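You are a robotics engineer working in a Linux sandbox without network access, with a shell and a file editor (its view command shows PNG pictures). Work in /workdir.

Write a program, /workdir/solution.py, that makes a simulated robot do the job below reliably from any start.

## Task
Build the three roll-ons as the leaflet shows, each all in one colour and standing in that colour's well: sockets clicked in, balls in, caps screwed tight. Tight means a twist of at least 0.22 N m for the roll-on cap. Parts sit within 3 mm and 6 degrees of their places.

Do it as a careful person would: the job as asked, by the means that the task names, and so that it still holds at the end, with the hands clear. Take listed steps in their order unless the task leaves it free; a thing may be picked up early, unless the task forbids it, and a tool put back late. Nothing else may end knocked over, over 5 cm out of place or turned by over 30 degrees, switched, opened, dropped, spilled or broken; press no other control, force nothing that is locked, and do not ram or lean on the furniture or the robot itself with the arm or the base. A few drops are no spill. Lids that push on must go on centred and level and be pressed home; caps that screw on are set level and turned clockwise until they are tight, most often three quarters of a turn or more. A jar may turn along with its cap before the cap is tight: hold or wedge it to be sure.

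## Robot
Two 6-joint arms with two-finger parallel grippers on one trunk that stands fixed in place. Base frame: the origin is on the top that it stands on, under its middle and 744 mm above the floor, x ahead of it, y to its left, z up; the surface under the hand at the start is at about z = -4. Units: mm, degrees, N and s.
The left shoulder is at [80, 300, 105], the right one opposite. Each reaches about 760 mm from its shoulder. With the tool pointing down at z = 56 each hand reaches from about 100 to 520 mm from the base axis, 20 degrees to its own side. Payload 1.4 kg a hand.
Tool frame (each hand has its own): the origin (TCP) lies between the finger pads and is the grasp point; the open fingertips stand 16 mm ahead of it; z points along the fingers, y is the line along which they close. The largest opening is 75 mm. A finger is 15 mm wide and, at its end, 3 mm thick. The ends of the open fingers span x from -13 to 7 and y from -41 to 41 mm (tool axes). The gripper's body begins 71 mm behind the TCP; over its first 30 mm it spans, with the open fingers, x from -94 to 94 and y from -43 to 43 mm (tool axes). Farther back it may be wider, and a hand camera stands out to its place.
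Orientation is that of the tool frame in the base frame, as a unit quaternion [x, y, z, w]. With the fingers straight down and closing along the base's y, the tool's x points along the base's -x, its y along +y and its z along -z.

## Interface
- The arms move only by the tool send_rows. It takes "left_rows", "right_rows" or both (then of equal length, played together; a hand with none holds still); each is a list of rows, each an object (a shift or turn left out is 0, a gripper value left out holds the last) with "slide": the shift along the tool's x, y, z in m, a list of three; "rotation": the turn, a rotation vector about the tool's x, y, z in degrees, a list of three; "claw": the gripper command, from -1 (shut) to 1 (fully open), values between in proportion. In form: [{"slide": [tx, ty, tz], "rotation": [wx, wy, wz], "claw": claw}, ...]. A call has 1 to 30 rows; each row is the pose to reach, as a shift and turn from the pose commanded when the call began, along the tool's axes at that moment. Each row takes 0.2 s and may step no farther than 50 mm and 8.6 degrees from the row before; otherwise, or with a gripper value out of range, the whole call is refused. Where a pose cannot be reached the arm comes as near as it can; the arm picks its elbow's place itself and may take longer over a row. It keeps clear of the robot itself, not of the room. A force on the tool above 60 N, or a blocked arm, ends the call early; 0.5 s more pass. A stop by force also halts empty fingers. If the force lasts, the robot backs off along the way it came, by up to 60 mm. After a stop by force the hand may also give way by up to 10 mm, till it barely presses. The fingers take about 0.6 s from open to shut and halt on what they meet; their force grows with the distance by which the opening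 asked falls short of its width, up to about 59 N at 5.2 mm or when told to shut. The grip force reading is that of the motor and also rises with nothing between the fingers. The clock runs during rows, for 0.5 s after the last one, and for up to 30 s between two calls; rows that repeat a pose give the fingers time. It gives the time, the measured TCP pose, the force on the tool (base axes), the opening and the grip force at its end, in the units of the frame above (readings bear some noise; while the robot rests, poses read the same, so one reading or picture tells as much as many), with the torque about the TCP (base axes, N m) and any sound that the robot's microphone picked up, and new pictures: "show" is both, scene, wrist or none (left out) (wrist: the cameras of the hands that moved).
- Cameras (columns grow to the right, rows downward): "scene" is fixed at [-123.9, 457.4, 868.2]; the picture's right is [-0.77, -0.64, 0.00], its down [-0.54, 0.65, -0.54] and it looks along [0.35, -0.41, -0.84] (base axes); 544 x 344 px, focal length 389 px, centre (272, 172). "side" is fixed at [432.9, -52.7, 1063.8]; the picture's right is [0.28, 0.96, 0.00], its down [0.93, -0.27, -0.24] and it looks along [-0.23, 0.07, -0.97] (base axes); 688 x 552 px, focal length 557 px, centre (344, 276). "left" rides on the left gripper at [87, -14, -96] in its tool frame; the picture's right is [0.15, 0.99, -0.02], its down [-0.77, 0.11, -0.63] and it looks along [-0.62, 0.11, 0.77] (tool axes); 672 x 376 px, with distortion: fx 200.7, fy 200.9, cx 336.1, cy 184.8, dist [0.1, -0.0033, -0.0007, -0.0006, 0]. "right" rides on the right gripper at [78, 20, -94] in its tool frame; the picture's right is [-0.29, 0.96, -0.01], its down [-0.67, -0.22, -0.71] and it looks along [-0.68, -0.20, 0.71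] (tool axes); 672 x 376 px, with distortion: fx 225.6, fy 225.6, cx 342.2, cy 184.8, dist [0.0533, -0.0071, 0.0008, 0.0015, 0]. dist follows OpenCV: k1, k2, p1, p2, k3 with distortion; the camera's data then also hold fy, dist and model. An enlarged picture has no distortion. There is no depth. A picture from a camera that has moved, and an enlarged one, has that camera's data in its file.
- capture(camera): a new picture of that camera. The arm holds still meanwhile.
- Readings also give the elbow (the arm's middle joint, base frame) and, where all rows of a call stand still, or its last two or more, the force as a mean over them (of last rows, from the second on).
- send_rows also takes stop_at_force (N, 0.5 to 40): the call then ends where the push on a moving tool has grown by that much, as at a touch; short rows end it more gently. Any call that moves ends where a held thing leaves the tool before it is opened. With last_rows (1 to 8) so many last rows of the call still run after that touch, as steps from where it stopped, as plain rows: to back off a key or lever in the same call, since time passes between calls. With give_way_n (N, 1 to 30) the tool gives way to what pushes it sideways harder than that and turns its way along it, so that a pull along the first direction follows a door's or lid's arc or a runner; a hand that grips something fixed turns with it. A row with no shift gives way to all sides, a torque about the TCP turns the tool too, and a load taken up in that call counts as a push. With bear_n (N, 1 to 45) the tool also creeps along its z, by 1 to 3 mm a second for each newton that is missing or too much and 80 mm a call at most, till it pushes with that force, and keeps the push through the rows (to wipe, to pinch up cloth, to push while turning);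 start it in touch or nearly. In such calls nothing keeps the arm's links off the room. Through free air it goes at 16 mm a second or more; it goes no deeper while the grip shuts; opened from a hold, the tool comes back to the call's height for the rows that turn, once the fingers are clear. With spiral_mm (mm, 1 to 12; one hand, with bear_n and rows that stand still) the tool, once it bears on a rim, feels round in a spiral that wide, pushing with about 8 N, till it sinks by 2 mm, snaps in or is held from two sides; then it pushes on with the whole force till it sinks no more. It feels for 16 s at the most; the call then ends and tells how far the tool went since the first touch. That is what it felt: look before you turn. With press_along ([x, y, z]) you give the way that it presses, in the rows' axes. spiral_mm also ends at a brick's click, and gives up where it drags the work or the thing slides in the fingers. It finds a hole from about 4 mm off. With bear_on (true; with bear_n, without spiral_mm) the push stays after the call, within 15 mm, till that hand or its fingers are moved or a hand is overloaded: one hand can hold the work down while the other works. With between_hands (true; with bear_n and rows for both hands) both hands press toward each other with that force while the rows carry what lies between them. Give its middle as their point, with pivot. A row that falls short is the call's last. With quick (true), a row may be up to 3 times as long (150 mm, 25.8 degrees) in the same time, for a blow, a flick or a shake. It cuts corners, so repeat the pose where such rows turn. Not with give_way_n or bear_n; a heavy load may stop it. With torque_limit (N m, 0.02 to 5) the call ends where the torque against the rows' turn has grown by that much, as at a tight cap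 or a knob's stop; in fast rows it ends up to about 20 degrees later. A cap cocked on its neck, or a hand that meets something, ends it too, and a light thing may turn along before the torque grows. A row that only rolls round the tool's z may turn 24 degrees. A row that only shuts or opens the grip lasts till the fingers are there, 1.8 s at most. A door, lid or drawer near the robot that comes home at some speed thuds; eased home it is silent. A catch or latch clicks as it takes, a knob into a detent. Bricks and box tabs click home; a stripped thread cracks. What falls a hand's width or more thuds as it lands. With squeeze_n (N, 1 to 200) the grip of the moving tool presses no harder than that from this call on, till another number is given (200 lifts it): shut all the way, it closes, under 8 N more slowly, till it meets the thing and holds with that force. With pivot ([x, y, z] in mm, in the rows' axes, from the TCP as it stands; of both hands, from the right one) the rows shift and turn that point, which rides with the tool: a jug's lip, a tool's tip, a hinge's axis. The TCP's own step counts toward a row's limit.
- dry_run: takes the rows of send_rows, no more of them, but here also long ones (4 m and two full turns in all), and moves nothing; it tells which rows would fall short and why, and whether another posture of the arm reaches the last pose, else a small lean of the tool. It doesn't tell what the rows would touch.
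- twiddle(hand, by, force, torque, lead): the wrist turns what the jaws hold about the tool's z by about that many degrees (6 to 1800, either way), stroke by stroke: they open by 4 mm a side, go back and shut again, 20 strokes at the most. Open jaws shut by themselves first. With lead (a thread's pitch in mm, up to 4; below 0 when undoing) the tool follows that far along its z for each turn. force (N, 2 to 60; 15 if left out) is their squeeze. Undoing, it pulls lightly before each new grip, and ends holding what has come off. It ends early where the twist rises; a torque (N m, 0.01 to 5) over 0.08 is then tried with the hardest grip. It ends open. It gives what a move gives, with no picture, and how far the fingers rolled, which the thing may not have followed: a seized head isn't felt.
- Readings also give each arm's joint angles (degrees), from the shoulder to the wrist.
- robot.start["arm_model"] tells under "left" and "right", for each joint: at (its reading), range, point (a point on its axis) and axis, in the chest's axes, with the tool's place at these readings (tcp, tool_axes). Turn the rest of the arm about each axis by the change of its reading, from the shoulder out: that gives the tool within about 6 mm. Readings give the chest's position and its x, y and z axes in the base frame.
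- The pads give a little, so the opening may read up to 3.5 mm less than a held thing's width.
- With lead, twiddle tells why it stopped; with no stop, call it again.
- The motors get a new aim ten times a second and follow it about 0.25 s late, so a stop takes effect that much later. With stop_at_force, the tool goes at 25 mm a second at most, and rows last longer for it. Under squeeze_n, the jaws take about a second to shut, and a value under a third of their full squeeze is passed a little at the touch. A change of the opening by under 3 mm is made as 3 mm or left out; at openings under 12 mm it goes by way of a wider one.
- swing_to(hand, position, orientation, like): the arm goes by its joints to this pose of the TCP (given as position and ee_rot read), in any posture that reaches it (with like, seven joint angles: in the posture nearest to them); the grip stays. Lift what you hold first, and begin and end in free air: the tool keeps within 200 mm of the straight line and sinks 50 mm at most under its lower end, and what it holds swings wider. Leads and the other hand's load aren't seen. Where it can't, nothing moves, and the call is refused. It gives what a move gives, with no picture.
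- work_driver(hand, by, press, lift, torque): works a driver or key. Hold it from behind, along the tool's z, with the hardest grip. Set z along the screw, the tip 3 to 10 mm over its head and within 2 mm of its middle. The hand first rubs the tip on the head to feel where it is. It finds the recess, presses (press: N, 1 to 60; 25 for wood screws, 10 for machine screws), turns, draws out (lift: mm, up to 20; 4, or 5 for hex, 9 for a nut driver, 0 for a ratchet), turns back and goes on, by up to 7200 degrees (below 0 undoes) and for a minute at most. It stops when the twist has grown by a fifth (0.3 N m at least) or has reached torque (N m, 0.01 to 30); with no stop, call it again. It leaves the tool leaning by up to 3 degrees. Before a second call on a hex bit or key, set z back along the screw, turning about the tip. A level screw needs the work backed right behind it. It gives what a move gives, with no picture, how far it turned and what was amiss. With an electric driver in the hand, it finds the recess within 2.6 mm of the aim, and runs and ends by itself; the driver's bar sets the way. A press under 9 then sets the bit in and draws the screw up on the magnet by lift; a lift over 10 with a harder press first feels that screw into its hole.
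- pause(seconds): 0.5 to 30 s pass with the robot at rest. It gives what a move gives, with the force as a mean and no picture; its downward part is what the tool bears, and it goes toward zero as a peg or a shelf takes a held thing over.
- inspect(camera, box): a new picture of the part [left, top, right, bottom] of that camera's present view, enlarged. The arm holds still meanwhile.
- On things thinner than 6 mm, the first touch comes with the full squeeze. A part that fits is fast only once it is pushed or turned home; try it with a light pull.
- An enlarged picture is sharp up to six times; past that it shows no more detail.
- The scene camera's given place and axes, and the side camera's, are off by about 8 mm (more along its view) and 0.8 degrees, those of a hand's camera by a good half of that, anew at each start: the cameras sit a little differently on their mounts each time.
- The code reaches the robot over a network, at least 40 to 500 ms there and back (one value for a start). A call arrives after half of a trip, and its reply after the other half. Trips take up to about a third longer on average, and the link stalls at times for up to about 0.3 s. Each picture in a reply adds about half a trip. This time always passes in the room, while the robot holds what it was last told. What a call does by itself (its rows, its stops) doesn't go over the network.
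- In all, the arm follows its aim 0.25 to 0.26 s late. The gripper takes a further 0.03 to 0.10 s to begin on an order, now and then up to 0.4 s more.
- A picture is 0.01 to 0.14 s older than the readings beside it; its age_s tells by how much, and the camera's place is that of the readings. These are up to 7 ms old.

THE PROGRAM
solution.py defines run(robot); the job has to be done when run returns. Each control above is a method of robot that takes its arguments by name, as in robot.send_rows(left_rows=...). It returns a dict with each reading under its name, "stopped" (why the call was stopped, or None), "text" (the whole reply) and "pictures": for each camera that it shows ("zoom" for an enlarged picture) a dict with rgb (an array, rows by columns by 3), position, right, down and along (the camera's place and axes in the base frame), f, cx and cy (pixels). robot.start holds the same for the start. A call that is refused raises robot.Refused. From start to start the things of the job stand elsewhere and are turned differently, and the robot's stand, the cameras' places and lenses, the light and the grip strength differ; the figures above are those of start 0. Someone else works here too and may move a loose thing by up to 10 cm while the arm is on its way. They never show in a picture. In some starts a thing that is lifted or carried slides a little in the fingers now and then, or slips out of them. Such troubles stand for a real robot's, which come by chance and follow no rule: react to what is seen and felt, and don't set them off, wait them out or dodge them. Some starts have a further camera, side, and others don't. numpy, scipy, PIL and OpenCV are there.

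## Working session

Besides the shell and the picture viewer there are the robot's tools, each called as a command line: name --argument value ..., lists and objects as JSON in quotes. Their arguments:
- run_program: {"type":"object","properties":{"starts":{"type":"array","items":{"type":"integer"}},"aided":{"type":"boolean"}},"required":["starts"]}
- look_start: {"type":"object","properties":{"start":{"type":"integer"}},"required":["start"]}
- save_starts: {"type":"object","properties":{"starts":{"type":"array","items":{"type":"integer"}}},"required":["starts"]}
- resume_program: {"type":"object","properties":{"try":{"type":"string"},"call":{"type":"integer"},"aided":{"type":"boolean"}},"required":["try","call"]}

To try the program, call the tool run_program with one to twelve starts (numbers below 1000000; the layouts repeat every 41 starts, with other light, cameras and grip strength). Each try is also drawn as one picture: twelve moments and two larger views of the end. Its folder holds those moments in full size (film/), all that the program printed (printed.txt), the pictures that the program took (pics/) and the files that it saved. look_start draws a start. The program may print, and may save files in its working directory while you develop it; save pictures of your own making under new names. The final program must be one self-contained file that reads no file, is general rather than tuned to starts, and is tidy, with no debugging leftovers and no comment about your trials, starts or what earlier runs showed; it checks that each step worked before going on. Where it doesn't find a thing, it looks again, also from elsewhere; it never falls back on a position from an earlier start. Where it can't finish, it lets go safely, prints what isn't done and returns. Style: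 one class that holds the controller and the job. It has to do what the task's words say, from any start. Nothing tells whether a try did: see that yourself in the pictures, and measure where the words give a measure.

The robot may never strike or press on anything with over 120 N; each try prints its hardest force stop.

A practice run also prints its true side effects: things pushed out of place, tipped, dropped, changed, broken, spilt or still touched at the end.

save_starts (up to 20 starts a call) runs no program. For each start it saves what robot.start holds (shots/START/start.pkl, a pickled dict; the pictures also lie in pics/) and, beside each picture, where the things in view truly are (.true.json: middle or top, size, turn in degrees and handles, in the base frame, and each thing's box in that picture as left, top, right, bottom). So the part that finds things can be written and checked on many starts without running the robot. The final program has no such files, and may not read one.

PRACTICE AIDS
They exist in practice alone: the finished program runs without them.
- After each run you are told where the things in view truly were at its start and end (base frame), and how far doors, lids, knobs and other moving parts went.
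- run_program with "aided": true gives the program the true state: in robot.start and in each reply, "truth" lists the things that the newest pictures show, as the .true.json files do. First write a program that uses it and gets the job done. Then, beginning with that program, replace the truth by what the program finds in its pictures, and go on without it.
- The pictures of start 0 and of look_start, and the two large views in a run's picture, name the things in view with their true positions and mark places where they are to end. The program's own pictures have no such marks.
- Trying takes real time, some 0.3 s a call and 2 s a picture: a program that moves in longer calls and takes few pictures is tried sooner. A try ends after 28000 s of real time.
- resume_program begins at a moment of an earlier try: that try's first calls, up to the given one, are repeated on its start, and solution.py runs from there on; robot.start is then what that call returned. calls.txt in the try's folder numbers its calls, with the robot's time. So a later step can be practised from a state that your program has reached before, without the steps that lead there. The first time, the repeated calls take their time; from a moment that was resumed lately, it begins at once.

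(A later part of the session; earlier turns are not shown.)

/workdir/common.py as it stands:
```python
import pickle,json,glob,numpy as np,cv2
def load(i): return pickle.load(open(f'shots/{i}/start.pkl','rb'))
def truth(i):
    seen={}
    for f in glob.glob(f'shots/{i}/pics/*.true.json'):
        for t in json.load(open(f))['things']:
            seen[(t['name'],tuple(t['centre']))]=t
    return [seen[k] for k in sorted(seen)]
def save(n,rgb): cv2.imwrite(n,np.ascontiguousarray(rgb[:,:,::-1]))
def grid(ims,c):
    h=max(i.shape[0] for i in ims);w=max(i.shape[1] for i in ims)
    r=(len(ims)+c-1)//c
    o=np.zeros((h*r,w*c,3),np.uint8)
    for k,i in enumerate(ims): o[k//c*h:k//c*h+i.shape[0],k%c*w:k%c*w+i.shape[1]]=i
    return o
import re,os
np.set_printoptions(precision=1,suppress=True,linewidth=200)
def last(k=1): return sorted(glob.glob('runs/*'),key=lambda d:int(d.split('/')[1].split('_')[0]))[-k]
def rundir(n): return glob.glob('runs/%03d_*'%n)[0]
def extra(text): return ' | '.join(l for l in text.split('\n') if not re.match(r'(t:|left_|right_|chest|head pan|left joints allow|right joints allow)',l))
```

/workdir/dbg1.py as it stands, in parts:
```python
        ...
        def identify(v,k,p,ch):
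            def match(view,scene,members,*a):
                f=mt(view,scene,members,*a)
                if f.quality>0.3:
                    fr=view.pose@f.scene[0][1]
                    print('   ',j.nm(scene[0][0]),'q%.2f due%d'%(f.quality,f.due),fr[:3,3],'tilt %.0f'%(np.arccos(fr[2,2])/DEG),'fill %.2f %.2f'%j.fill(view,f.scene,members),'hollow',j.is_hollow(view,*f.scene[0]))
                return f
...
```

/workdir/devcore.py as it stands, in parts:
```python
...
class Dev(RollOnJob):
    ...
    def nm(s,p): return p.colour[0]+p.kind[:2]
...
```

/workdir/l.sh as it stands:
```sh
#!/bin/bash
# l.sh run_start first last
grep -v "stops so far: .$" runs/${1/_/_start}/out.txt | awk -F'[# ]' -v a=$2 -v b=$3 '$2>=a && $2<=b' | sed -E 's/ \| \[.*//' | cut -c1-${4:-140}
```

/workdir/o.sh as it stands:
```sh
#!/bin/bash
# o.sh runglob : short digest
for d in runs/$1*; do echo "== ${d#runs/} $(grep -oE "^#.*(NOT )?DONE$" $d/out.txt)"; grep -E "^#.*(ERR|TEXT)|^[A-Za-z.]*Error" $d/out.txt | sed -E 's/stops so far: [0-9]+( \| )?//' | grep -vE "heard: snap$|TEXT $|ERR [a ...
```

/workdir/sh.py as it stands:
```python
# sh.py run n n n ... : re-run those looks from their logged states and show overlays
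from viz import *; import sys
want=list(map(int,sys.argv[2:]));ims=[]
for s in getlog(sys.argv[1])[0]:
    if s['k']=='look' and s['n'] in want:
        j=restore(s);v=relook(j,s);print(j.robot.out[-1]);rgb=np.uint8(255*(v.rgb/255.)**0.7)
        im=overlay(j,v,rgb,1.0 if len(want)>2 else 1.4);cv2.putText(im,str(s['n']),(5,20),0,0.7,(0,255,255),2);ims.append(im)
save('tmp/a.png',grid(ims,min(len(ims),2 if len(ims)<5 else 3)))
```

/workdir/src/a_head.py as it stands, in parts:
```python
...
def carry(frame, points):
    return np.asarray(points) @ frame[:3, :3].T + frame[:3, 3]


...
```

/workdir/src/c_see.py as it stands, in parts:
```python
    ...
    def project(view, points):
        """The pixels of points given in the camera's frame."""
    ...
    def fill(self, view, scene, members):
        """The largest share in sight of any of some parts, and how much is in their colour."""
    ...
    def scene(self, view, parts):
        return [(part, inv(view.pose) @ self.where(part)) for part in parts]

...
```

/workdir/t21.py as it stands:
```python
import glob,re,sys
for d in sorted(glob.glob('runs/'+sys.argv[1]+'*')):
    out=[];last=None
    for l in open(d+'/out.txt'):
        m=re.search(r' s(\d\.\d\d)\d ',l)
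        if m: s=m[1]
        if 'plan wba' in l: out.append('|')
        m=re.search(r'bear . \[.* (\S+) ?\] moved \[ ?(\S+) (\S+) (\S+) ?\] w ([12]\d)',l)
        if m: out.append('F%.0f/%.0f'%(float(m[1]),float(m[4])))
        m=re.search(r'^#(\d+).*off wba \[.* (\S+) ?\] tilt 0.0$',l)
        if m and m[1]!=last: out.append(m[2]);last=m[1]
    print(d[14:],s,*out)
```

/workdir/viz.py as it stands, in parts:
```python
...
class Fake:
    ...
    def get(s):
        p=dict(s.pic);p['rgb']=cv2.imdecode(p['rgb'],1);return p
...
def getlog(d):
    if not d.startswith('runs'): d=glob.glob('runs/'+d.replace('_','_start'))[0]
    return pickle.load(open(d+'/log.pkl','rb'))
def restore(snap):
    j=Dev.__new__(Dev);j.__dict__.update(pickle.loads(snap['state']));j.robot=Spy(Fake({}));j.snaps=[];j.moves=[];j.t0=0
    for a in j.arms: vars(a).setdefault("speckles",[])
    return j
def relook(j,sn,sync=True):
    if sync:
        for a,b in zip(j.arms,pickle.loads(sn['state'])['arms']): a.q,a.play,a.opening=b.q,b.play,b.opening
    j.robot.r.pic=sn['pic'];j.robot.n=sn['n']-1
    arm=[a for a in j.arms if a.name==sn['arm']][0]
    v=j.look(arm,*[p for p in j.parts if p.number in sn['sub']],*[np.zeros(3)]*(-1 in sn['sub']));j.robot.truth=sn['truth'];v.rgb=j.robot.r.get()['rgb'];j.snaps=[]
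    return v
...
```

run_program --starts '[12,13,14,15,16,17,18,20,23,24,25,27]'

```text
start 12: the program ran to its end; ended at 1042 s after 687 calls; force stops 0; side effects: none; picture: runs/025_start12/film.png
truly, at the start (base frame, mm): marble holder middle [341.0, 56.0, 12.0], turned -153.0 degrees; roll-on bottle middle [381.0, -331.0, 35.0], turned -124.0 degrees; roller ball middle [230.0, -175.0, 18.0], turned -155.0 degrees; roll-on bottle middle [396.0, 257.0, 35.0], turned 177.0 degrees; roller ball middle [228.0, -259.0, 18.0], turned 30.0 degrees; roll-on bottle middle [404.0, 340.0, 35.0], turned 11.0 degrees; roller ball middle [227.0, -343.0, 18.0], turned 84.0 degrees; ball socket middle [242.0, 268.0, 14.0], turned 131.0 degrees; roll-on cap middle [351.0, -270.0, 24.0], turned -39.0 degrees; ball socket middle [230.0, 431.0, 14.0], turned 142.0 degrees; roll-on cap middle [359.0, 449.0, 24.0], turned -64.0 degrees; ball socket middle [239.0, 352.0, 14.0], turned -130.0 degrees; roll-on cap middle [360.0, -192.0, 24.0], turned 28.0 degrees; parts tray middle [322.0, 349.0, 5.0], turned -87.0 degrees; parts tray middle [291.0, -260.0, 5.0], turned -91.0 degrees; roll-on set leaflet middle [642.0, -13.0, 131.0], turned -89.0 degrees
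truly, at the end (base frame, mm): marble holder middle [341.0, 56.0, 12.0], turned -153.0 degrees; roll-on bottle middle [408.0, 91.0, 39.0], turned 9.0 degrees; roller ball middle [274.0, 21.0, 83.0], turned -86.0 degrees; roll-on bottle middle [342.0, 55.0, 39.0], turned -59.0 degrees; roller ball middle [342.0, 55.0, 83.0], turned -73.0 degrees; roll-on bottle middle [274.0, 21.0, 39.0], turned -14.0 degrees; roller ball middle [408.0, 90.0, 84.0], turned -111.0 degrees; ball socket middle [408.0, 91.0, 75.0], turned 125.0 degrees; roll-on cap middle [408.0, 91.0, 82.0], turned -120.0 degrees; ball socket middle [342.0, 55.0, 75.0], turned -124.0 degrees; roll-on cap middle [342.0, 55.0, 82.0], turned 173.0 degrees; ball socket middle [274.0, 21.0, 75.0], turned -165.0 degrees; roll-on cap middle [274.0, 21.0, 82.0], turned -73.0 degrees; parts tray middle [291.0, -260.0, 5.0], turned -91.0 degrees; parts tray middle [322.0, 349.0, 5.0], turned -87.0 degrees

start 13: the program ran to its end; ended at 1141 s after 666 calls; force stops 0; side effects: none; picture: runs/025_start13/film.png
truly, at the start (base frame, mm): marble holder middle [326.0, -52.0, 11.0], turned -158.0 degrees; roll-on bottle middle [388.0, -309.0, 33.0], turned 83.0 degrees; roller ball middle [249.0, -324.0, 17.0], turned 59.0 degrees; roll-on bottle middle [354.0, -401.0, 33.0], turned 14.0 degrees; roll-on bottle middle [387.0, 277.0, 33.0], turned -103.0 degrees; roller ball middle [252.0, -500.0, 17.0], turned -89.0 degrees; ball socket middle [256.0, 108.0, 14.0], turned 35.0 degrees; roll-on cap middle [354.0, 92.0, 23.0], turned 51.0 degrees; ball socket middle [257.0, 297.0, 14.0], turned -83.0 degrees; roll-on cap middle [366.0, -501.0, 23.0], turned -44.0 degrees; ball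 socket middle [248.0, 224.0, 14.0], turned -97.0 degrees; roll-on cap middle [387.0, 168.0, 23.0], turned -47.0 degrees; parts tray middle [305.0, 200.0, 5.0], turned -95.0 degrees; parts tray middle [311.0, -411.0, 5.0], turned -89.0 degrees; roll-on set leaflet middle [598.0, 3.0, 131.0], turned -84.0 degrees
truly, at the end (base frame, mm): marble holder middle [326.0, -53.0, 11.0], turned -158.0 degrees; roll-on bottle middle [392.0, -26.0, 37.0], turned 101.0 degrees; roll-on bottle middle [325.0, -52.0, 37.0], turned 123.0 degrees; roll-on bottle middle [259.0, -78.0, 37.0], turned -159.0 degrees; roller ball middle [259.0, -78.0, 79.0], turned 45.0 degrees; ball socket middle [392.0, -26.0, 72.0], turned 46.0 degrees; roll-on cap middle [392.0, -26.0, 78.0], turned 10.0 degrees; ball socket middle [325.0, -52.0, 72.0], turned -29.0 degrees; roll-on cap middle [325.0, -52.0, 78.0], turned 2.0 degrees; ball socket middle [259.0, -78.0, 72.0], turned -38.0 degrees; roll-on cap middle [259.0, -78.0, 78.0], turned -174.0 degrees; parts tray middle [311.0, -411.0, 5.0], turned -89.0 degrees; parts tray middle [305.0, 200.0, 5.0], turned -95.0 degrees

start 14: the program ran to its end; ended at 1059 s after 698 calls; force stops 0; side effects: none; picture: runs/025_start14/film.png
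truly, at the start (base frame, mm): marble holder middle [366.0, 88.0, 10.0], turned -138.0 degrees; roll-on bottle middle [391.0, 479.0, 33.0], turned -38.0 degrees; roller ball middle [377.0, -141.0, 16.0], turned -79.0 degrees; roll-on bottle middle [503.0, -221.0, 33.0], turned 157.0 degrees; roller ball middle [388.0, -218.0, 16.0], turned 5.0 degrees; roll-on bottle middle [519.0, -109.0, 33.0], turned 70.0 degrees; roller ball middle [400.0, -295.0, 16.0], turned -101.0 degrees; ball socket middle [316.0, 302.0, 12.0], turned 80.0 degrees; roll-on cap middle [503.0, -285.0, 23.0], turned 49.0 degrees; ball socket middle [279.0, 382.0, 12.0], turned -84.0 degrees; roll-on cap middle [419.0, 412.0, 23.0], turned -90.0 degrees; ball socket middle [260.0, 457.0, 12.0], turned 91.0 degrees; roll-on cap middle [435.0, 313.0, 23.0], turned 146.0 degrees; parts tray middle [358.0, 380.0, 3.0], turned -82.0 degrees; parts tray middle [449.0, -209.0, 3.0], turned -82.0 degrees; roll-on set leaflet middle [654.0, 124.0, 129.0], turned -82.0 degrees
truly, at the end (base frame, mm): marble holder middle [365.0, 88.0, 10.0], turned -138.0 degrees; roll-on bottle middle [422.0, 139.0, 37.0], turned -52.0 degrees; roller ball middle [422.0, 139.0, 81.0], turned 17.0 degrees; roll-on bottle middle [365.0, 88.0, 37.0], turned -47.0 degrees; roller ball middle [309.0, 38.0, 81.0], turned 111.0 degrees; roll-on bottle middle [309.0, 38.0, 37.0], turned 167.0 degrees; roller ball middle [366.0, 88.0, 81.0], turned 109.0 degrees; ball socket middle [422.0, 139.0, 73.0], turned 125.0 degrees; roll-on cap middle [422.0, 139.0, 80.0], turned 60.0 degrees; ball socket middle [365.0, 88.0, 73.0], turned 20.0 degrees; roll-on cap middle [365.0, 88.0, 80.0], turned -75.0 degrees; ball socket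 middle [309.0, 38.0, 73.0], turned 73.0 degrees; roll-on cap middle [309.0, 38.0, 80.0], turned 31.0 degrees; parts tray middle [358.0, 380.0, 3.0], turned -82.0 degrees; parts tray middle [449.0, -209.0, 3.0], turned -82.0 degrees

start 15: the program ran to its end; ended at 941 s after 608 calls; force stops 0; side effects: none; picture: runs/025_start15/film.png
truly, at the start (base frame, mm): marble holder middle [330.0, 81.0, 14.0], turned -179.0 degrees; roll-on bottle middle [325.0, -121.0, 38.0], turned -21.0 degrees; roller ball middle [232.0, -146.0, 20.0], turned 79.0 degrees; roll-on bottle middle [349.0, -304.0, 38.0], turned 16.0 degrees; roller ball middle [240.0, -230.0, 20.0], turned 27.0 degrees; roll-on bottle middle [351.0, -233.0, 38.0], turned -152.0 degrees; roller ball middle [249.0, -314.0, 20.0], turned -141.0 degrees; ball socket middle [257.0, 275.0, 16.0], turned -64.0 degrees; roll-on cap middle [394.0, 258.0, 27.0], turned 130.0 degrees; ball socket middle [258.0, 332.0, 16.0], turned -52.0 degrees; roll-on cap middle [372.0, 438.0, 27.0], turned 115.0 degrees; roll-on cap middle [367.0, 351.0, 27.0], turned 163.0 degrees; parts tray middle [316.0, 348.0, 6.0], turned -85.0 degrees; parts tray middle [298.0, -224.0, 6.0], turned -84.0 degrees; roll-on set leaflet middle [609.0, 119.0, 132.0], turned -95.0 degrees
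truly, at the end (base frame, mm): marble holder middle [330.0, 81.0, 14.0], turned -179.0 degrees; roll-on bottle middle [412.0, 83.0, 43.0], turned 42.0 degrees; roller ball middle [412.0, 83.0, 91.0], turned 153.0 degrees; roll-on bottle middle [331.0, 82.0, 43.0], turned -134.0 degrees; roller ball middle [249.0, 80.0, 91.0], turned 127.0 degrees; roll-on bottle middle [249.0, 80.0, 43.0], turned -30.0 degrees; roller ball middle [331.0, 82.0, 92.0], turned -48.0 degrees; ball socket middle [412.0, 83.0, 83.0], turned 38.0 degrees; roll-on cap middle [412.0, 83.0, 90.0], turned 6.0 degrees; ball socket middle [331.0, 82.0, 83.0], turned -97.0 degrees; roll-on cap middle [331.0, 82.0, 90.0], turned -34.0 degrees; roll-on cap middle [249.0, 80.0, 90.0], turned 36.0 degrees; parts tray middle [316.0, 348.0, 6.0], turned -85.0 degrees; parts tray middle [298.0, -224.0, 6.0], turned -84.0 degrees; roll-on set leaflet middle [609.0, 119.0, 132.0], turned -95.0 degrees

start 16: the program ran to its end; ended at 999 s after 656 calls; force stops 0; side effects: none; picture: runs/025_start16/film.png
truly, at the start (base frame, mm): marble holder middle [359.0, 69.0, 9.0], turned -106.0 degrees; roll-on bottle middle [344.0, 379.0, 33.0], turned 164.0 degrees; roller ball middle [281.0, -179.0, 15.0], turned -97.0 degrees; roll-on bottle middle [353.0, 280.0, 33.0], turned -175.0 degrees; roller ball middle [259.0, -265.0, 15.0], turned -37.0 degrees; roll-on bottle middle [343.0, 464.0, 33.0], turned -66.0 degrees; roller ball middle [285.0, -341.0, 15.0], turned 140.0 degrees; ball socket middle [237.0, 440.0, 10.0], turned -32.0 degrees; roll-on cap middle [384.0, -269.0, 22.0], turned 70.0 degrees; ball socket middle [237.0, 372.0, 10.0], turned 82.0 degrees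; roll-on cap middle [399.0, -349.0, 22.0], turned 92.0 degrees; ball socket middle [235.0, 296.0, 10.0], turned -47.0 degrees; roll-on cap middle [386.0, -188.0, 22.0], turned -71.0 degrees; parts tray middle [341.0, -259.0, 0.0], turned -89.0 degrees; parts tray middle [282.0, 366.0, 0.0], turned -91.0 degrees; roll-on set leaflet middle [611.0, 81.0, 126.0], turned -86.0 degrees
truly, at the end (base frame, mm): marble holder middle [359.0, 69.0, 9.0], turned -106.0 degrees; roll-on bottle middle [381.0, 148.0, 38.0], turned -139.0 degrees; roller ball middle [336.0, -11.0, 87.0], turned -56.0 degrees; roll-on bottle middle [359.0, 69.0, 38.0], turned 150.0 degrees; roller ball middle [359.0, 69.0, 87.0], turned 35.0 degrees; roll-on bottle middle [336.0, -11.0, 38.0], turned -166.0 degrees; roll-on cap middle [381.0, 148.0, 85.0], turned -28.0 degrees; ball socket middle [359.0, 69.0, 78.0], turned -34.0 degrees; roll-on cap middle [359.0, 69.0, 85.0], turned 75.0 degrees; ball socket middle [336.0, -11.0, 78.0], turned -116.0 degrees; roll-on cap middle [336.0, -11.0, 85.0], turned -116.0 degrees; parts tray middle [282.0, 366.0, 0.0], turned -91.0 degrees; parts tray middle [341.0, -258.0, 0.0], turned -89.0 degrees

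start 17: the program ran to its end; ended at 966 s after 605 calls; force stops 0; side effects: none; picture: runs/025_start17/film.png
truly, at the start (base frame, mm): marble holder middle [342.0, 40.0, 13.0], turned 47.0 degrees; roll-on bottle middle [375.0, 423.0, 35.0], turned -1.0 degrees; roller ball middle [248.0, -191.0, 18.0], turned 92.0 degrees; roll-on bottle middle [349.0, -374.0, 35.0], turned -171.0 degrees; roller ball middle [233.0, -246.0, 18.0], turned 20.0 degrees; roll-on bottle middle [378.0, 310.0, 35.0], turned -158.0 degrees; roller ball middle [221.0, -368.0, 18.0], turned 126.0 degrees; ball socket middle [249.0, 271.0, 14.0], turned -78.0 degrees; roll-on cap middle [383.0, -272.0, 25.0], turned 12.0 degrees; ball socket middle [277.0, 417.0, 14.0], turned -34.0 degrees; roll-on cap middle [345.0, -215.0, 25.0], turned -119.0 degrees; ball socket middle [234.0, 343.0, 14.0], turned -86.0 degrees; roll-on cap middle [369.0, 242.0, 25.0], turned 122.0 degrees; parts tray middle [305.0, 335.0, 5.0], turned -91.0 degrees; parts tray middle [301.0, -274.0, 5.0], turned -93.0 degrees; roll-on set leaflet middle [629.0, -12.0, 131.0], turned -94.0 degrees
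truly, at the end (base frame, mm): marble holder middle [342.0, 40.0, 13.0], turned 47.0 degrees; roll-on bottle middle [291.0, -15.0, 39.0], turned -41.0 degrees; roller ball middle [394.0, 95.0, 84.0], turned 121.0 degrees; roll-on bottle middle [342.0, 40.0, 39.0], turned -77.0 degrees; roller ball middle [342.0, 40.0, 84.0], turned 46.0 degrees; roll-on bottle middle [394.0, 95.0, 39.0], turned 132.0 degrees; roller ball middle [291.0, -15.0, 84.0], turned -94.0 degrees; ball socket middle [291.0, -15.0, 76.0], turned -116.0 degrees; roll-on cap middle [291.0, -15.0, 82.0], turned 12.0 degrees; ball socket middle [342.0, 40.0, 76.0], turned -77.0 degrees; roll-on cap middle [342.0, 40.0, 82.0], turned 158.0 degrees; ball socket middle [394.0, 95.0, 76.0], turned -152.0 degrees; roll-on cap middle [394.0, 95.0, 82.0], turned 17.0 degrees; parts tray middle [305.0, 335.0, 5.0], turned -91.0 degrees; parts tray middle [301.0, -274.0, 5.0], turned -93.0 degrees

start 18: the program ran to its end; ended at 1211 s after 649 calls; force stops 0; side effects: none; picture: runs/025_start18/film.png
truly, at the start (base frame, mm): marble holder middle [353.0, 105.0, 11.0], turned 6.0 degrees; roll-on bottle middle [407.0, 383.0, 34.0], turned -60.0 degrees; roller ball middle [304.0, -117.0, 17.0], turned -97.0 degrees; roll-on bottle middle [426.0, 248.0, 34.0], turned -69.0 degrees; roller ball middle [298.0, -193.0, 17.0], turned 73.0 degrees; roll-on bottle middle [417.0, 315.0, 34.0], turned 122.0 degrees; roller ball middle [292.0, -268.0, 17.0], turned 82.0 degrees; ball socket middle [296.0, 365.0, 13.0], turned -96.0 degrees; roll-on cap middle [434.0, -120.0, 23.0], turned 86.0 degrees; ball socket middle [295.0, 259.0, 13.0], turned -89.0 degrees; roll-on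 cap middle [426.0, -211.0, 23.0], turned 126.0 degrees; ball socket middle [308.0, 315.0, 13.0], turned -148.0 degrees; roll-on cap middle [396.0, -294.0, 23.0], turned 98.0 degrees; parts tray middle [368.0, 317.0, 3.0], turned -88.0 degrees; parts tray middle [358.0, -197.0, 3.0], turned -94.0 degrees; roll-on set leaflet middle [665.0, 110.0, 129.0], turned -90.0 degrees
truly, at the end (base frame, mm): marble holder middle [352.0, 105.0, 11.0], turned 6.0 degrees; roll-on bottle middle [276.0, 97.0, 38.0], turned -82.0 degrees; roller ball middle [353.0, 106.0, 84.0], turned -1.0 degrees; roll-on bottle middle [353.0, 106.0, 38.0], turned 36.0 degrees; roller ball middle [429.0, 114.0, 84.0], turned 169.0 degrees; roll-on bottle middle [429.0, 114.0, 38.0], turned 175.0 degrees; roller ball middle [276.0, 97.0, 84.0], turned 174.0 degrees; roll-on cap middle [276.0, 97.0, 82.0], turned 34.0 degrees; ball socket middle [353.0, 106.0, 76.0], turned 3.0 degrees; roll-on cap middle [353.0, 106.0, 82.0], turned 68.0 degrees; ball socket middle [429.0, 114.0, 76.0], turned -51.0 degrees; roll-on cap middle [429.0, 114.0, 82.0], turned 45.0 degrees; parts tray middle [368.0, 317.0, 3.0], turned -88.0 degrees; parts tray middle [358.0, -197.0, 3.0], turned -94.0 degrees

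start 20: the program ran to its end; ended at 992 s after 601 calls; force stops 0; side effects: none; picture: runs/025_start20/film.png
truly, at the start (base frame, mm): marble holder middle [404.0, 106.0, 5.0], turned 4.0 degrees; roll-on bottle middle [380.0, -198.0, 27.0], turned 174.0 degrees; roller ball middle [251.0, -131.0, 11.0], turned -79.0 degrees; roll-on bottle middle [400.0, -265.0, 27.0], turned -128.0 degrees; roller ball middle [269.0, -209.0, 11.0], turned -167.0 degrees; roll-on bottle middle [386.0, 286.0, 27.0], turned -111.0 degrees; roller ball middle [287.0, -287.0, 11.0], turned -165.0 degrees; ball socket middle [245.0, 399.0, 7.0], turned 18.0 degrees; roll-on cap middle [380.0, 441.0, 17.0], turned 33.0 degrees; ball socket middle [282.0, 466.0, 7.0], turned 81.0 degrees; roll-on cap middle [380.0, 370.0, 17.0], turned -93.0 degrees; ball socket middle [264.0, 303.0, 7.0], turned 177.0 degrees; roll-on cap middle [391.0, -84.0, 17.0], turned 7.0 degrees; parts tray middle [320.0, 374.0, -2.0], turned -97.0 degrees; parts tray middle [330.0, -195.0, -2.0], turned -77.0 degrees; roll-on set leaflet middle [684.0, 139.0, 124.0], turned -94.0 degrees
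truly, at the end (base frame, mm): marble holder middle [404.0, 106.0, 5.0], turned 4.0 degrees; roll-on bottle middle [331.0, 100.0, 31.0], turned -175.0 degrees; roller ball middle [476.0, 112.0, 74.0], turned -101.0 degrees; roll-on bottle middle [404.0, 106.0, 31.0], turned -63.0 degrees; roller ball middle [331.0, 100.0, 74.0], turned -10.0 degrees; roll-on bottle middle [476.0, 112.0, 31.0], turned -17.0 degrees; roller ball middle [404.0, 106.0, 74.0], turned -94.0 degrees; ball socket middle [331.0, 100.0, 66.0], turned 77.0 degrees; roll-on cap middle [331.0, 100.0, 72.0], turned -85.0 degrees; ball socket middle [404.0, 106.0, 66.0], turned 37.0 degrees; roll-on cap middle [404.0, 106.0, 72.0], turned -172.0 degrees; ball socket middle [476.0, 112.0, 66.0], turned -107.0 degrees; roll-on cap middle [476.0, 112.0, 72.0], turned -22.0 degrees; parts tray middle [320.0, 374.0, -2.0], turned -97.0 degrees; parts tray middle [330.0, -195.0, -2.0], turned -77.0 degrees

start 23: the program ran to its end; ended at 978 s after 587 calls; force stops 0; side effects: none; picture: runs/025_start23/film.png
truly, at the start (base frame, mm): marble holder middle [325.0, -80.0, 13.0], turned -96.0 degrees; roll-on bottle middle [342.0, -428.0, 36.0], turned 73.0 degrees; roller ball middle [214.0, -316.0, 19.0], turned 51.0 degrees; roll-on bottle middle [355.0, -340.0, 36.0], turned -118.0 degrees; roller ball middle [256.0, -379.0, 19.0], turned 18.0 degrees; roll-on bottle middle [347.0, 136.0, 36.0], turned -137.0 degrees; roller ball middle [226.0, -447.0, 19.0], turned -48.0 degrees; ball socket middle [264.0, 314.0, 15.0], turned -134.0 degrees; roll-on cap middle [382.0, 302.0, 26.0], turned -49.0 degrees; ball socket middle [278.0, 216.0, 15.0], turned 171.0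 degrees; roll-on cap middle [360.0, 217.0, 26.0], turned 6.0 degrees; ball socket middle [245.0, 141.0, 15.0], turned -38.0 degrees; roll-on cap middle [309.0, -497.0, 26.0], turned 98.0 degrees; parts tray middle [313.0, 213.0, 6.0], turned -99.0 degrees; parts tray middle [283.0, -400.0, 6.0], turned -100.0 degrees; roll-on set leaflet middle [605.0, -94.0, 132.0], turned -93.0 degrees
truly, at the end (base frame, mm): marble holder middle [326.0, -80.0, 13.0], turned -96.0 degrees; roll-on bottle middle [333.0, -4.0, 41.0], turned 167.0 degrees; roller ball middle [318.0, -156.0, 86.0], turned -84.0 degrees; roll-on bottle middle [325.0, -81.0, 41.0], turned 28.0 degrees; roller ball middle [325.0, -81.0, 86.0], turned 146.0 degrees; roll-on bottle middle [318.0, -156.0, 41.0], turned -18.0 degrees; roller ball middle [333.0, -4.0, 86.0], turned 92.0 degrees; ball socket middle [333.0, -4.0, 78.0], turned 166.0 degrees; roll-on cap middle [333.0, -4.0, 84.0], turned 178.0 degrees; ball socket middle [325.0, -81.0, 78.0], turned -157.0 degrees; roll-on cap middle [325.0, -81.0, 84.0], turned -104.0 degrees; ball socket middle [318.0, -156.0, 78.0], turned -36.0 degrees; roll-on cap middle [318.0, -156.0, 84.0], turned -99.0 degrees; parts tray middle [283.0, -400.0, 6.0], turned -100.0 degrees; parts tray middle [313.0, 213.0, 6.0], turned -99.0 degrees

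start 24: the program ran to its end; ended at 965 s after 614 calls; force stops 0; side effects: none; picture: runs/025_start24/film.png
truly, at the start (base frame, mm): marble holder middle [320.0, 22.0, 12.0], turned 145.0 degrees; roll-on bottle middle [393.0, -412.0, 34.0], turned -132.0 degrees; roller ball middle [237.0, -264.0, 18.0], turned -70.0 degrees; roll-on bottle middle [344.0, -311.0, 34.0], turned -91.0 degrees; roller ball middle [256.0, -346.0, 18.0], turned -104.0 degrees; roll-on bottle middle [393.0, 222.0, 34.0], turned 89.0 degrees; roller ball middle [274.0, -429.0, 18.0], turned -11.0 degrees; ball socket middle [287.0, 224.0, 14.0], turned 43.0 degrees; roll-on cap middle [340.0, -234.0, 24.0], turned 178.0 degrees; ball socket middle [304.0, 343.0, 14.0], turned -74.0 degrees; roll-on cap middle [393.0, 302.0, 24.0], turned 44.0 degrees; ball socket middle [299.0, 291.0, 14.0], turned 81.0 degrees; roll-on cap middle [397.0, 373.0, 24.0], turned -98.0 degrees; parts tray middle [345.0, 282.0, 5.0], turned -91.0 degrees; parts tray middle [310.0, -334.0, 5.0], turned -77.0 degrees; roll-on set leaflet middle [609.0, 13.0, 131.0], turned -88.0 degrees
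truly, at the end (base frame, mm): marble holder middle [319.0, 22.0, 12.0], turned 145.0 degrees; roll-on bottle middle [380.0, -20.0, 38.0], turned -6.0 degrees; roller ball middle [380.0, -21.0, 83.0], turned 9.0 degrees; roll-on bottle middle [320.0, 22.0, 38.0], turned -21.0 degrees; roller ball middle [258.0, 65.0, 83.0], turned -8.0 degrees; roll-on bottle middle [258.0, 65.0, 38.0], turned 60.0 degrees; roller ball middle [320.0, 22.0, 82.0], turned 88.0 degrees; ball socket middle [380.0, -20.0, 75.0], turned 53.0 degrees; roll-on cap middle [380.0, -20.0, 81.0], turned -18.0 degrees; ball socket middle [320.0, 22.0, 75.0], turned -144.0 degrees; roll-on cap middle [320.0, 22.0, 81.0], turned 84.0 degrees; roll-on cap middle [258.0, 65.0, 81.0], turned -7.0 degrees; parts tray middle [310.0, -334.0, 5.0], turned -77.0 degrees; parts tray middle [345.0, 282.0, 5.0], turned -91.0 degrees

start 25: the program ran to its end; ended at 1141 s after 616 calls; force stops 0; side effects: none; picture: runs/025_start25/film.png
truly, at the start (base frame, mm): marble holder middle [385.0, 103.0, 5.0], turned -92.0 degrees; roll-on bottle middle [357.0, 322.0, 29.0], turned 151.0 degrees; roller ball middle [252.0, -144.0, 11.0], turned 17.0 degrees; roll-on bottle middle [352.0, 396.0, 29.0], turned 106.0 degrees; roller ball middle [266.0, -222.0, 11.0], turned 134.0 degrees; roll-on bottle middle [413.0, -272.0, 29.0], turned -72.0 degrees; roller ball middle [280.0, -299.0, 11.0], turned 133.0 degrees; ball socket middle [227.0, 365.0, 7.0], turned -110.0 degrees; roll-on cap middle [343.0, 465.0, 18.0], turned 88.0 degrees; ball socket middle [197.0, 443.0, 7.0], turned -21.0 degrees; roll-on cap middle [376.0, -136.0, 18.0], turned 3.0 degrees; ball socket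 middle [244.0, 287.0, 7.0], turned 99.0 degrees; roll-on cap middle [363.0, -219.0, 18.0], turned -79.0 degrees; parts tray middle [322.0, -212.0, -2.0], turned -80.0 degrees; parts tray middle [282.0, 377.0, -2.0], turned -78.0 degrees; roll-on set leaflet middle [600.0, 116.0, 123.0], turned -83.0 degrees
truly, at the end (base frame, mm): marble holder middle [385.0, 102.0, 5.0], turned -92.0 degrees; roll-on bottle middle [388.0, 182.0, 34.0], turned -164.0 degrees; roller ball middle [383.0, 22.0, 82.0], turned 24.0 degrees; roll-on bottle middle [385.0, 103.0, 34.0], turned 33.0 degrees; roller ball middle [385.0, 102.0, 82.0], turned -146.0 degrees; roll-on bottle middle [383.0, 23.0, 34.0], turned -131.0 degrees; roller ball middle [388.0, 182.0, 82.0], turned -150.0 degrees; ball socket middle [388.0, 182.0, 73.0], turned -158.0 degrees; roll-on cap middle [388.0, 182.0, 80.0], turned 49.0 degrees; ball socket middle [385.0, 103.0, 73.0], turned -46.0 degrees; roll-on cap middle [385.0, 103.0, 80.0], turned -37.0 degrees; ball socket middle [383.0, 23.0, 73.0], turned 22.0 degrees; roll-on cap middle [383.0, 23.0, 80.0], turned -84.0 degrees; parts tray middle [282.0, 377.0, -2.0], turned -78.0 degrees; parts tray middle [322.0, -212.0, -2.0], turned -80.0 degrees

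start 27: the program ran to its end; ended at 1148 s after 630 calls; force stops 0; side effects: none; picture: runs/025_start27/film.png
truly, at the start (base frame, mm): marble holder middle [346.0, 14.0, 6.0], turned -140.0 degrees; roll-on bottle middle [392.0, 223.0, 28.0], turned 29.0 degrees; roller ball middle [232.0, -210.0, 12.0], turned 180.0 degrees; roll-on bottle middle [364.0, -212.0, 28.0], turned 24.0 degrees; roller ball middle [228.0, -293.0, 12.0], turned -29.0 degrees; roll-on bottle middle [328.0, -384.0, 28.0], turned -3.0 degrees; roller ball middle [202.0, -366.0, 12.0], turned 31.0 degrees; ball socket middle [248.0, 378.0, 8.0], turned 145.0 degrees; roll-on cap middle [375.0, 382.0, 18.0], turned 0.0 degrees; ball socket middle [260.0, 290.0, 8.0], turned -17.0 degrees; roll-on cap middle [372.0, 294.0, 18.0], turned 17.0 degrees; ball socket middle [261.0, 228.0, 8.0], turned 145.0 degrees; roll-on cap middle [319.0, -311.0, 18.0], turned -168.0 degrees; parts tray middle [305.0, 302.0, 0.0], turned -82.0 degrees; parts tray middle [285.0, -296.0, 0.0], turned -93.0 degrees; roll-on set leaflet middle [624.0, -7.0, 126.0], turned -85.0 degrees
truly, at the end (base frame, mm): marble holder middle [345.0, 14.0, 6.0], turned -140.0 degrees; roll-on bottle middle [401.0, 60.0, 32.0], turned 10.0 degrees; roller ball middle [290.0, -33.0, 75.0], turned -91.0 degrees; roll-on bottle middle [346.0, 13.0, 32.0], turned 115.0 degrees; roller ball middle [401.0, 61.0, 76.0], turned 34.0 degrees; roll-on bottle middle [290.0, -33.0, 32.0], turned 131.0 degrees; roller ball middle [346.0, 13.0, 76.0], turned -161.0 degrees; ball socket middle [401.0, 60.0, 68.0], turned 53.0 degrees; roll-on cap middle [401.0, 60.0, 74.0], turned -84.0 degrees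; ball socket middle [346.0, 13.0, 68.0], turned -37.0 degrees; roll-on cap middle [346.0, 13.0, 74.0], turned 10.0 degrees; ball socket middle [290.0, -33.0, 68.0], turned 148.0 degrees; roll-on cap middle [290.0, -33.0, 74.0], turned -140.0 degrees; parts tray middle [285.0, -296.0, 0.0], turned -93.0 degrees; parts tray middle [305.0, 302.0, 0.0], turned -82.0 degrees
```

```bash
cd /workdir; cp -r src tmp/src_v4; ./o.sh 025; python3 t21.py 025 | awk 'NF>15'; for d in runs/025*; do echo -n "${d#runs/02?_start}: "; awk '/ grip /{g=NR} /loosen ... held/{if($NF>2.4 && NR>g+1)printf "%s %s:%s  ",$1,$4,$NF}' $d/out.txt | cut -c1-150; echo; done | grep "#"
```

```text
== 025_start12 #687 1041.7 DONE
#328 stopped in row 3 (left hand): the held thing left the tool
#388 the fingers did not get round it
== 025_start13 #666 1140.7 DONE
#271 something has been moved
#537 it does not go on
== 025_start14 #698 1059.0 DONE
#97 the fingers did not get round it
#314 stopped in row 3 (left hand): the held thing left the tool
#498 the fingers did not get round it
== 025_start15 #608 940.6 DONE
== 025_start16 #656 998.7 DONE
#59 the green bottle is not to be seen
#337 it does not go on #359
== 025_start17 #605 965.5 DONE
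== 025_start18 #649 1210.7 DONE
#41 something has been moved #181
#540 it does not go on
== 025_start20 #601 991.7 DONE
== 025_start23 #587 977.5 DONE
#500 the thread has not caught #513
== 025_start24 #614 965.0 DONE
== 025_start25 #616 1140.8 DONE
== 025_start27 #630 1147.4 DONE
#260 stopped in row 3 (left hand): the arm was blocked
12 0.92 | 5.7 F26/-15 -0.5 | 5.5 F24/-10 4.2 F40/-18 -0. | 5.5 F26/-9 3.7 F39/-18 -0.5
14 0.92 | 2. F23/-11 -0.5 | 7. F26/-8 5. F39/-19 0.5 | 6. F25/-11 6.5 F38/-18 -0.5
15 1.00 | 3. F24/-12 -0.5 | 6. F23/-14 -0.5 | 4.7 F24/-10 3.2 F37/-13 -0.5
16 1.01 | 7. F24/-9 5.2 F36/-20 -0.5 | 4. F24/-12 -0.5 | 6.2 F23/-15 -0.
17 0.92 | 6.2 F24/-10 6.2 F36/-19 -0.5 | 5.7 F22/-12 -0.5 | 6.9 F24/-13 0.7
18 0.95 | | 5. F22/-12 -0.8 | 3.2 F24/-9 2.5 F39/-16 -0.8 | 5.7 F23/-12 0.2
20 0.89 | 2. F25/-10 -0.8 | 5.9 F25/-12 2. F42/-15 0.7 | 6.6 F24/-14 -0.5
25 0.99 | 6.7 F27/-9 3.7 F37/-14 -0.8 | 5.5 F24/-10 1.5 | 6.2 F25/-11 6.7 F39/-21 -0.8
27 0.89 | 4.5 F26/-13 2. F-1/-4 -0. | 4. F25/-13 -0. | 4.2 F24/-11 -0.8
12: #198 wba:4.2  
13: #314 wba:3.2  
14: #607 bca:5.0  
15: #534 bbo:2.6  
16: #206 wba:2.5  
20: #411 gca:3.2  
23: #329 pbo:2.5  #358 pbo:2.7  #523 bbo:2.8  
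24: #518 bca:4.2  
```

```bash
cd /workdir && f(){ ./l.sh $1 $2 $3 110 | cut -d' ' -f1,3- | grep -v "look\|loosen\|tq\|MARK"; echo; }; f 025_13 515 553; f 025_16 315 375; f 025_18 515 556;  f 025_23 478 528
```

```text
#517  off gca [ 0. -0. 0.1] tilt 0.3
#520  twist 58 of 58 [-0.9 -0.2 -1.6]
#525  grip gca -1.2
#531  off gbo [-2.1 1.3 28.5] tilt 0.9 F [4.3 3.3 2.1] w 43.0
#534  off gbo [-0. 1.1 21.6] tilt 0.2 F [2.2 2.3 1.2] w 43.0
#536  off gbo [ 0.9 -0.2 21.7] tilt 0.1 F [-0.2 0.7 -1.1] w 43.0
#537  off gbo [ 3.1 1.5 16.2] tilt 1.3 F [-1.2 -0.4 12.6] w 43.0
#537 ERR advance it does not go on
#540  off gbo [ 1.5 -0.9 35. ] tilt 0.1 F [2.1 1.9 1.1] w 43.0
#545  off gbo [ 1.9 0.1 24.3] tilt 0.3 F [1.2 0. 0.4] w 43.0
#547  off gbo [ 1.1 -0.2 21.5] tilt 0.2 F [2.5 0.8 0.2] w 43.0
#549  off gbo [ 0.6 0.5 21.5] tilt 0.2 F [1.3 0.9 0.6] w 43.0
#550  off gbo [-0.2 0.4 -0.8] tilt 0.2 F [0.2 0.6 1.6] w 43.0

#318  bear r [ 0.3 0. 23.2] moved [ -2.2 -3. -15. ] w 22.6
#322  off wba [-0.1 0. -0. ] tilt 0.0
#322  off wba [-0.1 0. -0. ] tilt 0.0
#322 plan pca right 37.5 [40. 75.] lean 40 LOOSE
#329  grip pca -1.7
#333  off pca [-1.7 -1.8 41.6] tilt 0.7 F [3. 5.1 1.9] w 49.0
#336  off pca [ 0.1 0. 33.2] tilt 0.6 F [4.2 3.9 2.4] w 49.0
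#337  off pca [ 1.3 2.6 28.8] tilt 2.5 F [-0.1 -0.1 7.9] w 49.0
#337 ERR advance it does not go on
#340  off pca [ 0.9 -0.2 53.4] tilt 1.5 F [5.1 4.4 2.1] w 49.0
#343  off pca [ 1. 0.5 34.3] tilt 0.2 F [-1. -2.4 0.3] w 49.0
#348  off pca [-0.8 0.9 37.1] tilt 0.8 F [ 2.3 1.2 -0.2] w 49.0
#353  off pca [-1. 1. 31.5] tilt 0.3 F [1. 2.2 0.7] w 49.0
#358  off pca [ 0.9 0.6 32.7] tilt 0.3 F [-3. -3.6 -2.1] w 49.0
#359  off pca [ 1. 2.2 29.4] tilt 2.5 F [-0.5 -0.7 5.3] w 49.0
#359 ERR advance it does not go on
#362  off pca [ 1.1 0.4 52. ] tilt 0.9 F [1.9 3.5 1.1] w 49.0
#367  off pca [-0.4 1.2 33.6] tilt 0.4 F [1.8 2.8 1.1] w 49.0
#371  off pca [ 0.7 -1.2 34.7] tilt 0.1 F [-0.4 -0.3 -1.6] w 49.0

#518  off gbo [ 0.5 0.3 -0.3] tilt 0.1
#518  off gbo [ 0.4 0.3 -0.2] tilt 0.1
#518 plan bca right 35.5 [40. 0.] lean 40 LOOSE
#528  grip bca -1.5
#532  off bca [ 1. -2.9 37.2] tilt 1.1 F [4.5 4.4 0.8] w 46.0
#537  off bca [-1. -1.2 30.7] tilt 0.5 F [-1. -1.2 -0.6] w 46.0
#539  off bca [ 0.5 0.6 31.5] tilt 0.5 F [-0.3 -0.4 -2.1] w 46.0
#540  off bca [ 1.4 1.3 18.7] tilt 1.7 F [1.4 1.3 2. ] w 46.0
#540 ERR advance it does not go on
#543  off bca [-0. -0.4 45.5] tilt 0.1 F [3.4 3.8 1.4] w 46.0
#548  off bca [ 0.1 -0. 32.8] tilt 0.3 F [-1.3 -2.5 -1. ] w 46.0
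#549  off bca [0.3 0. 6.3] tilt 0.5 F [3.7 3.7 0.1] w 46.0
#553  off bca [0.1 0.2 5.7] tilt 1.1
#553 plan bca left 64.0 [8. 0.] lean 8 

#485  grip bca -1.3
#490  off bca [ 0.3 -2.9 46.7] tilt 1.8 F [-0.1 -0.6 0.6] w 45.9
#493  off bca [-0.7 -0.2 30.8] tilt 0.4 F [1.8 1.7 0.6] w 45.9
#494  off bca [0.7 0.2 5.2] tilt 0.6 F [-0.9 -0.1 1.4] w 45.9
#495  twist -70 of -70 [ 2. -0.3 10.4]
#500 ERR advance the thread has not caught
#503  off bca [-0.8 1.4 43.8] tilt 0.5 F [ 0.6 -0.8 0.7] w 45.9
#506  off bca [ 0. -0.4 32.6] tilt 0.1 F [-0.7 0.6 0.7] w 45.9
#507  off bca [ 0. -0.6 4.8] tilt 0.2 F [ 0.2 0.5 -0.3] w 45.9
#508  twist -70 of -70 [1.6 0.7 9.8]
#513 ERR advance the thread has not caught
#516  off bca [ 0.4 0.1 44.8] tilt 0.4 F [-0.5 -0.3 -0.5] w 45.9
#518  off bca [-0.7 -0.1 32.3] tilt 0.2 F [ 1.6 0.5 -0.1] w 45.9
#519  off bca [-0.9 -1.1 2.7] tilt 0.2 F [-0.8 0.3 0.6] w 45.9
#520  twist -70 of -70 [1.5 0.1 9.2]
```

```bash
cd /workdir && export OMP_NUM_THREADS=1 && ./l.sh 025_23 496 540 110 | cut -d' ' -f1,3- | grep "look\|off" | head -22; python3 sh.py 025_23 498 500 503 523 >/dev/null
```

```text
#498 look r f446 pwe gwe pbo gbo pca gca UNSEEN bbo UNSEEN bca
#500 look r f446 pwe gwe pbo gbo pca gca UNSEEN bbo UNSEEN bca
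#503 look r f446 pwe gwe pbo gbo pca gca UNSEEN bca UNSEEN bwe UNSEEN bbo UNSEEN bso UNSEEN wba
#503  off bca [-0.8 1.4 43.8] tilt 0.5 F [ 0.6 -0.8 0.7] w 45.9
#506 look r f446 pwe gwe pbo gbo pca gca UNSEEN bca UNSEEN bwe UNSEEN bbo UNSEEN bso UNSEEN wba
#506  off bca [ 0. -0.4 32.6] tilt 0.1 F [-0.7 0.6 0.7] w 45.9
#507  off bca [ 0. -0.6 4.8] tilt 0.2 F [ 0.2 0.5 -0.3] w 45.9
#511 look r f446 pwe gwe pbo gbo pca gca UNSEEN bbo UNSEEN bca
#513 look r f444 pwe gwe pbo gbo pca gca UNSEEN bbo UNSEEN bca
#516 look r f446 pwe gwe pbo gbo pca gca UNSEEN bca UNSEEN bwe UNSEEN bbo UNSEEN bso UNSEEN wba
#516  off bca [ 0.4 0.1 44.8] tilt 0.4 F [-0.5 -0.3 -0.5] w 45.9
#518 look r f446 pwe gwe pbo gbo pca gca UNSEEN bca UNSEEN bwe UNSEEN bbo UNSEEN bso UNSEEN wba
#518  off bca [-0.7 -0.1 32.3] tilt 0.2 F [ 1.6 0.5 -0.1] w 45.9
#519  off bca [-0.9 -1.1 2.7] tilt 0.2 F [-0.8 0.3 0.6] w 45.9
#523 look r f444 pwe gwe bwe pbo gbo bbo(3) pca gca bca gap0.82
#525 look r f501 bbo bca gap0.11
#528 look l f478 pwe gwe bwe pbo gbo bbo(3) pca gca bca(3)
#531 look l f341 pwe gwe bwe pbo gbo bbo pca gca bca
#533 look l f327 pwe gwe bwe pbo gbo bbo pca gca bca gap0.37
#533  off bca [-0.2 -0. 3.4] tilt 0.1
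#536 look r f493 bbo bca
#540 look r f449 bbo bca
```

View /workdir/tmp/a.png

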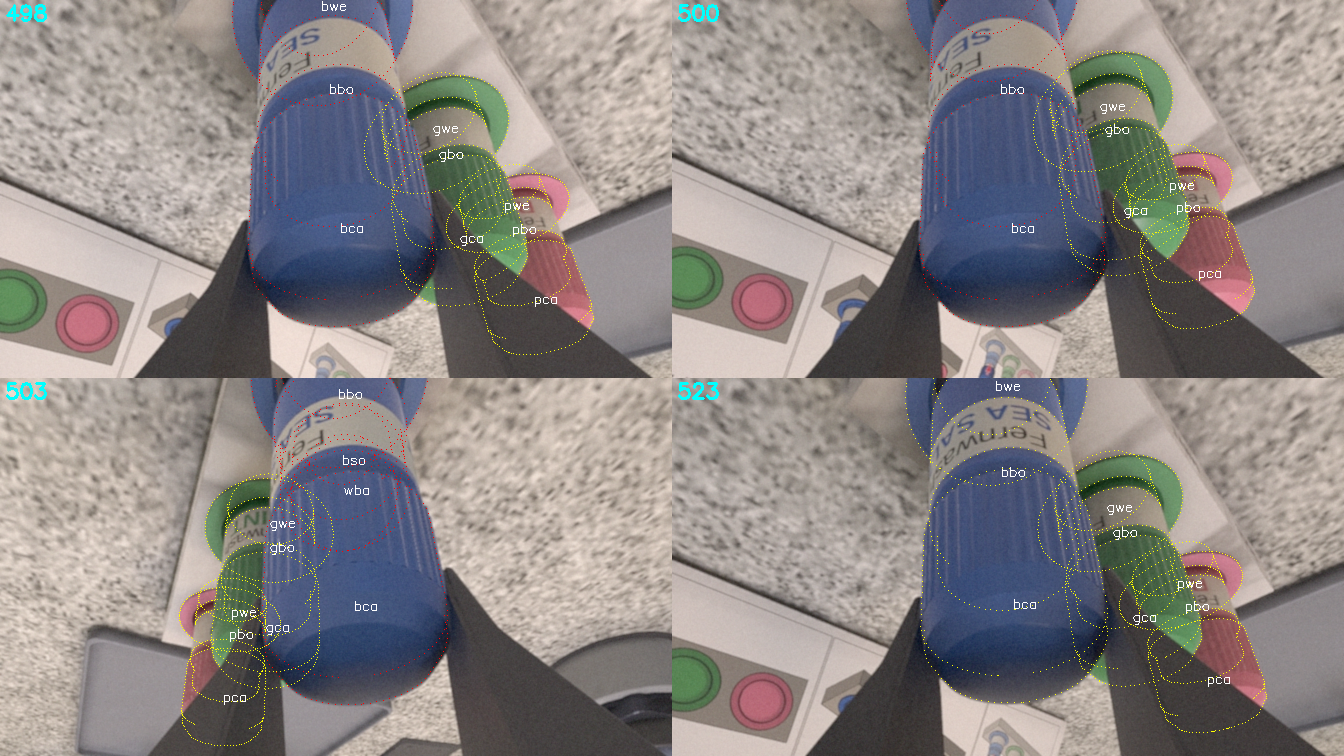

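```bash
cd /workdir && export OMP_NUM_THREADS=1 && cat > dbg4.py <<'E'
# dbg4.py run n.. : edges of the tracked groups that contain a subject
from viz import *; import sys
ims=[]
for s in getlog(sys.argv[1])[0]:
    if s['k']=='look' and s['n'] in map(int,sys.argv[2:]):
        j=restore(s);mt=j.match;rgb=cv2.imdecode(s['pic']['rgb'],1);done=[]
        def match(view,scene,members,*a):
            f=mt(view,scene,members,*a);p=scene[members[0]][0]
            if any(scene[i][0].number in s['sub'][:1] for i in members) and f.quality:
                print(s['n'],j.nm(p),'reach %.1f q%.2f due%d'%(a[0],f.quality,f.due),'fill %.2f %.2f'%j.fill(view,f.scene,members),f.shift)
                if not done:
                    done.append(1);im=np.uint8(255*(rgb/255.)**.6);t=np.uint8(np.clip(view.tones.get(p.colour,view.light/600)*600,0,255))[...,None].repeat(3,2);t[view.hidden]=(0,90,0)
                    for i,tr in zip(members,f.traces):
                        P=carry(f.scene[i][1],tr.points*j.size);e=(P*tr.planes).sum(1)
                        for q,ee in zip(j.project(view,P-tr.planes*e[:,None]),e):
                            for x in(im,t): cv2.circle(x,tuple(np.int32(q.round())),1,(255,255,0) if abs(ee)<.35+.5*tr.pixel else (255,0,0),-1)
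                    ims.extend([im[:,150:520],t[:,150:520]])
            return f
        j.match=match;relook(j,s)
save('tmp/a.png',grid(ims[:8],4))
E
python3 dbg4.py 025_23 498 500
```

```text
498 bbo reach 6.2 q0.37 due180 fill 1.00 0.97 [ 0.5 -2.   4.2]
498 bbo reach 14.2 q0.30 due184 fill 1.00 0.97 [ 0.5 -2.4  4.6]
500 bbo reach 6.2 q0.54 due190 fill 1.00 0.96 [ 0.3 -1.2  2.8]
500 bbo reach 14.2 q0.52 due195 fill 1.00 0.97 [ 0.5 -1.8  3.9]
```

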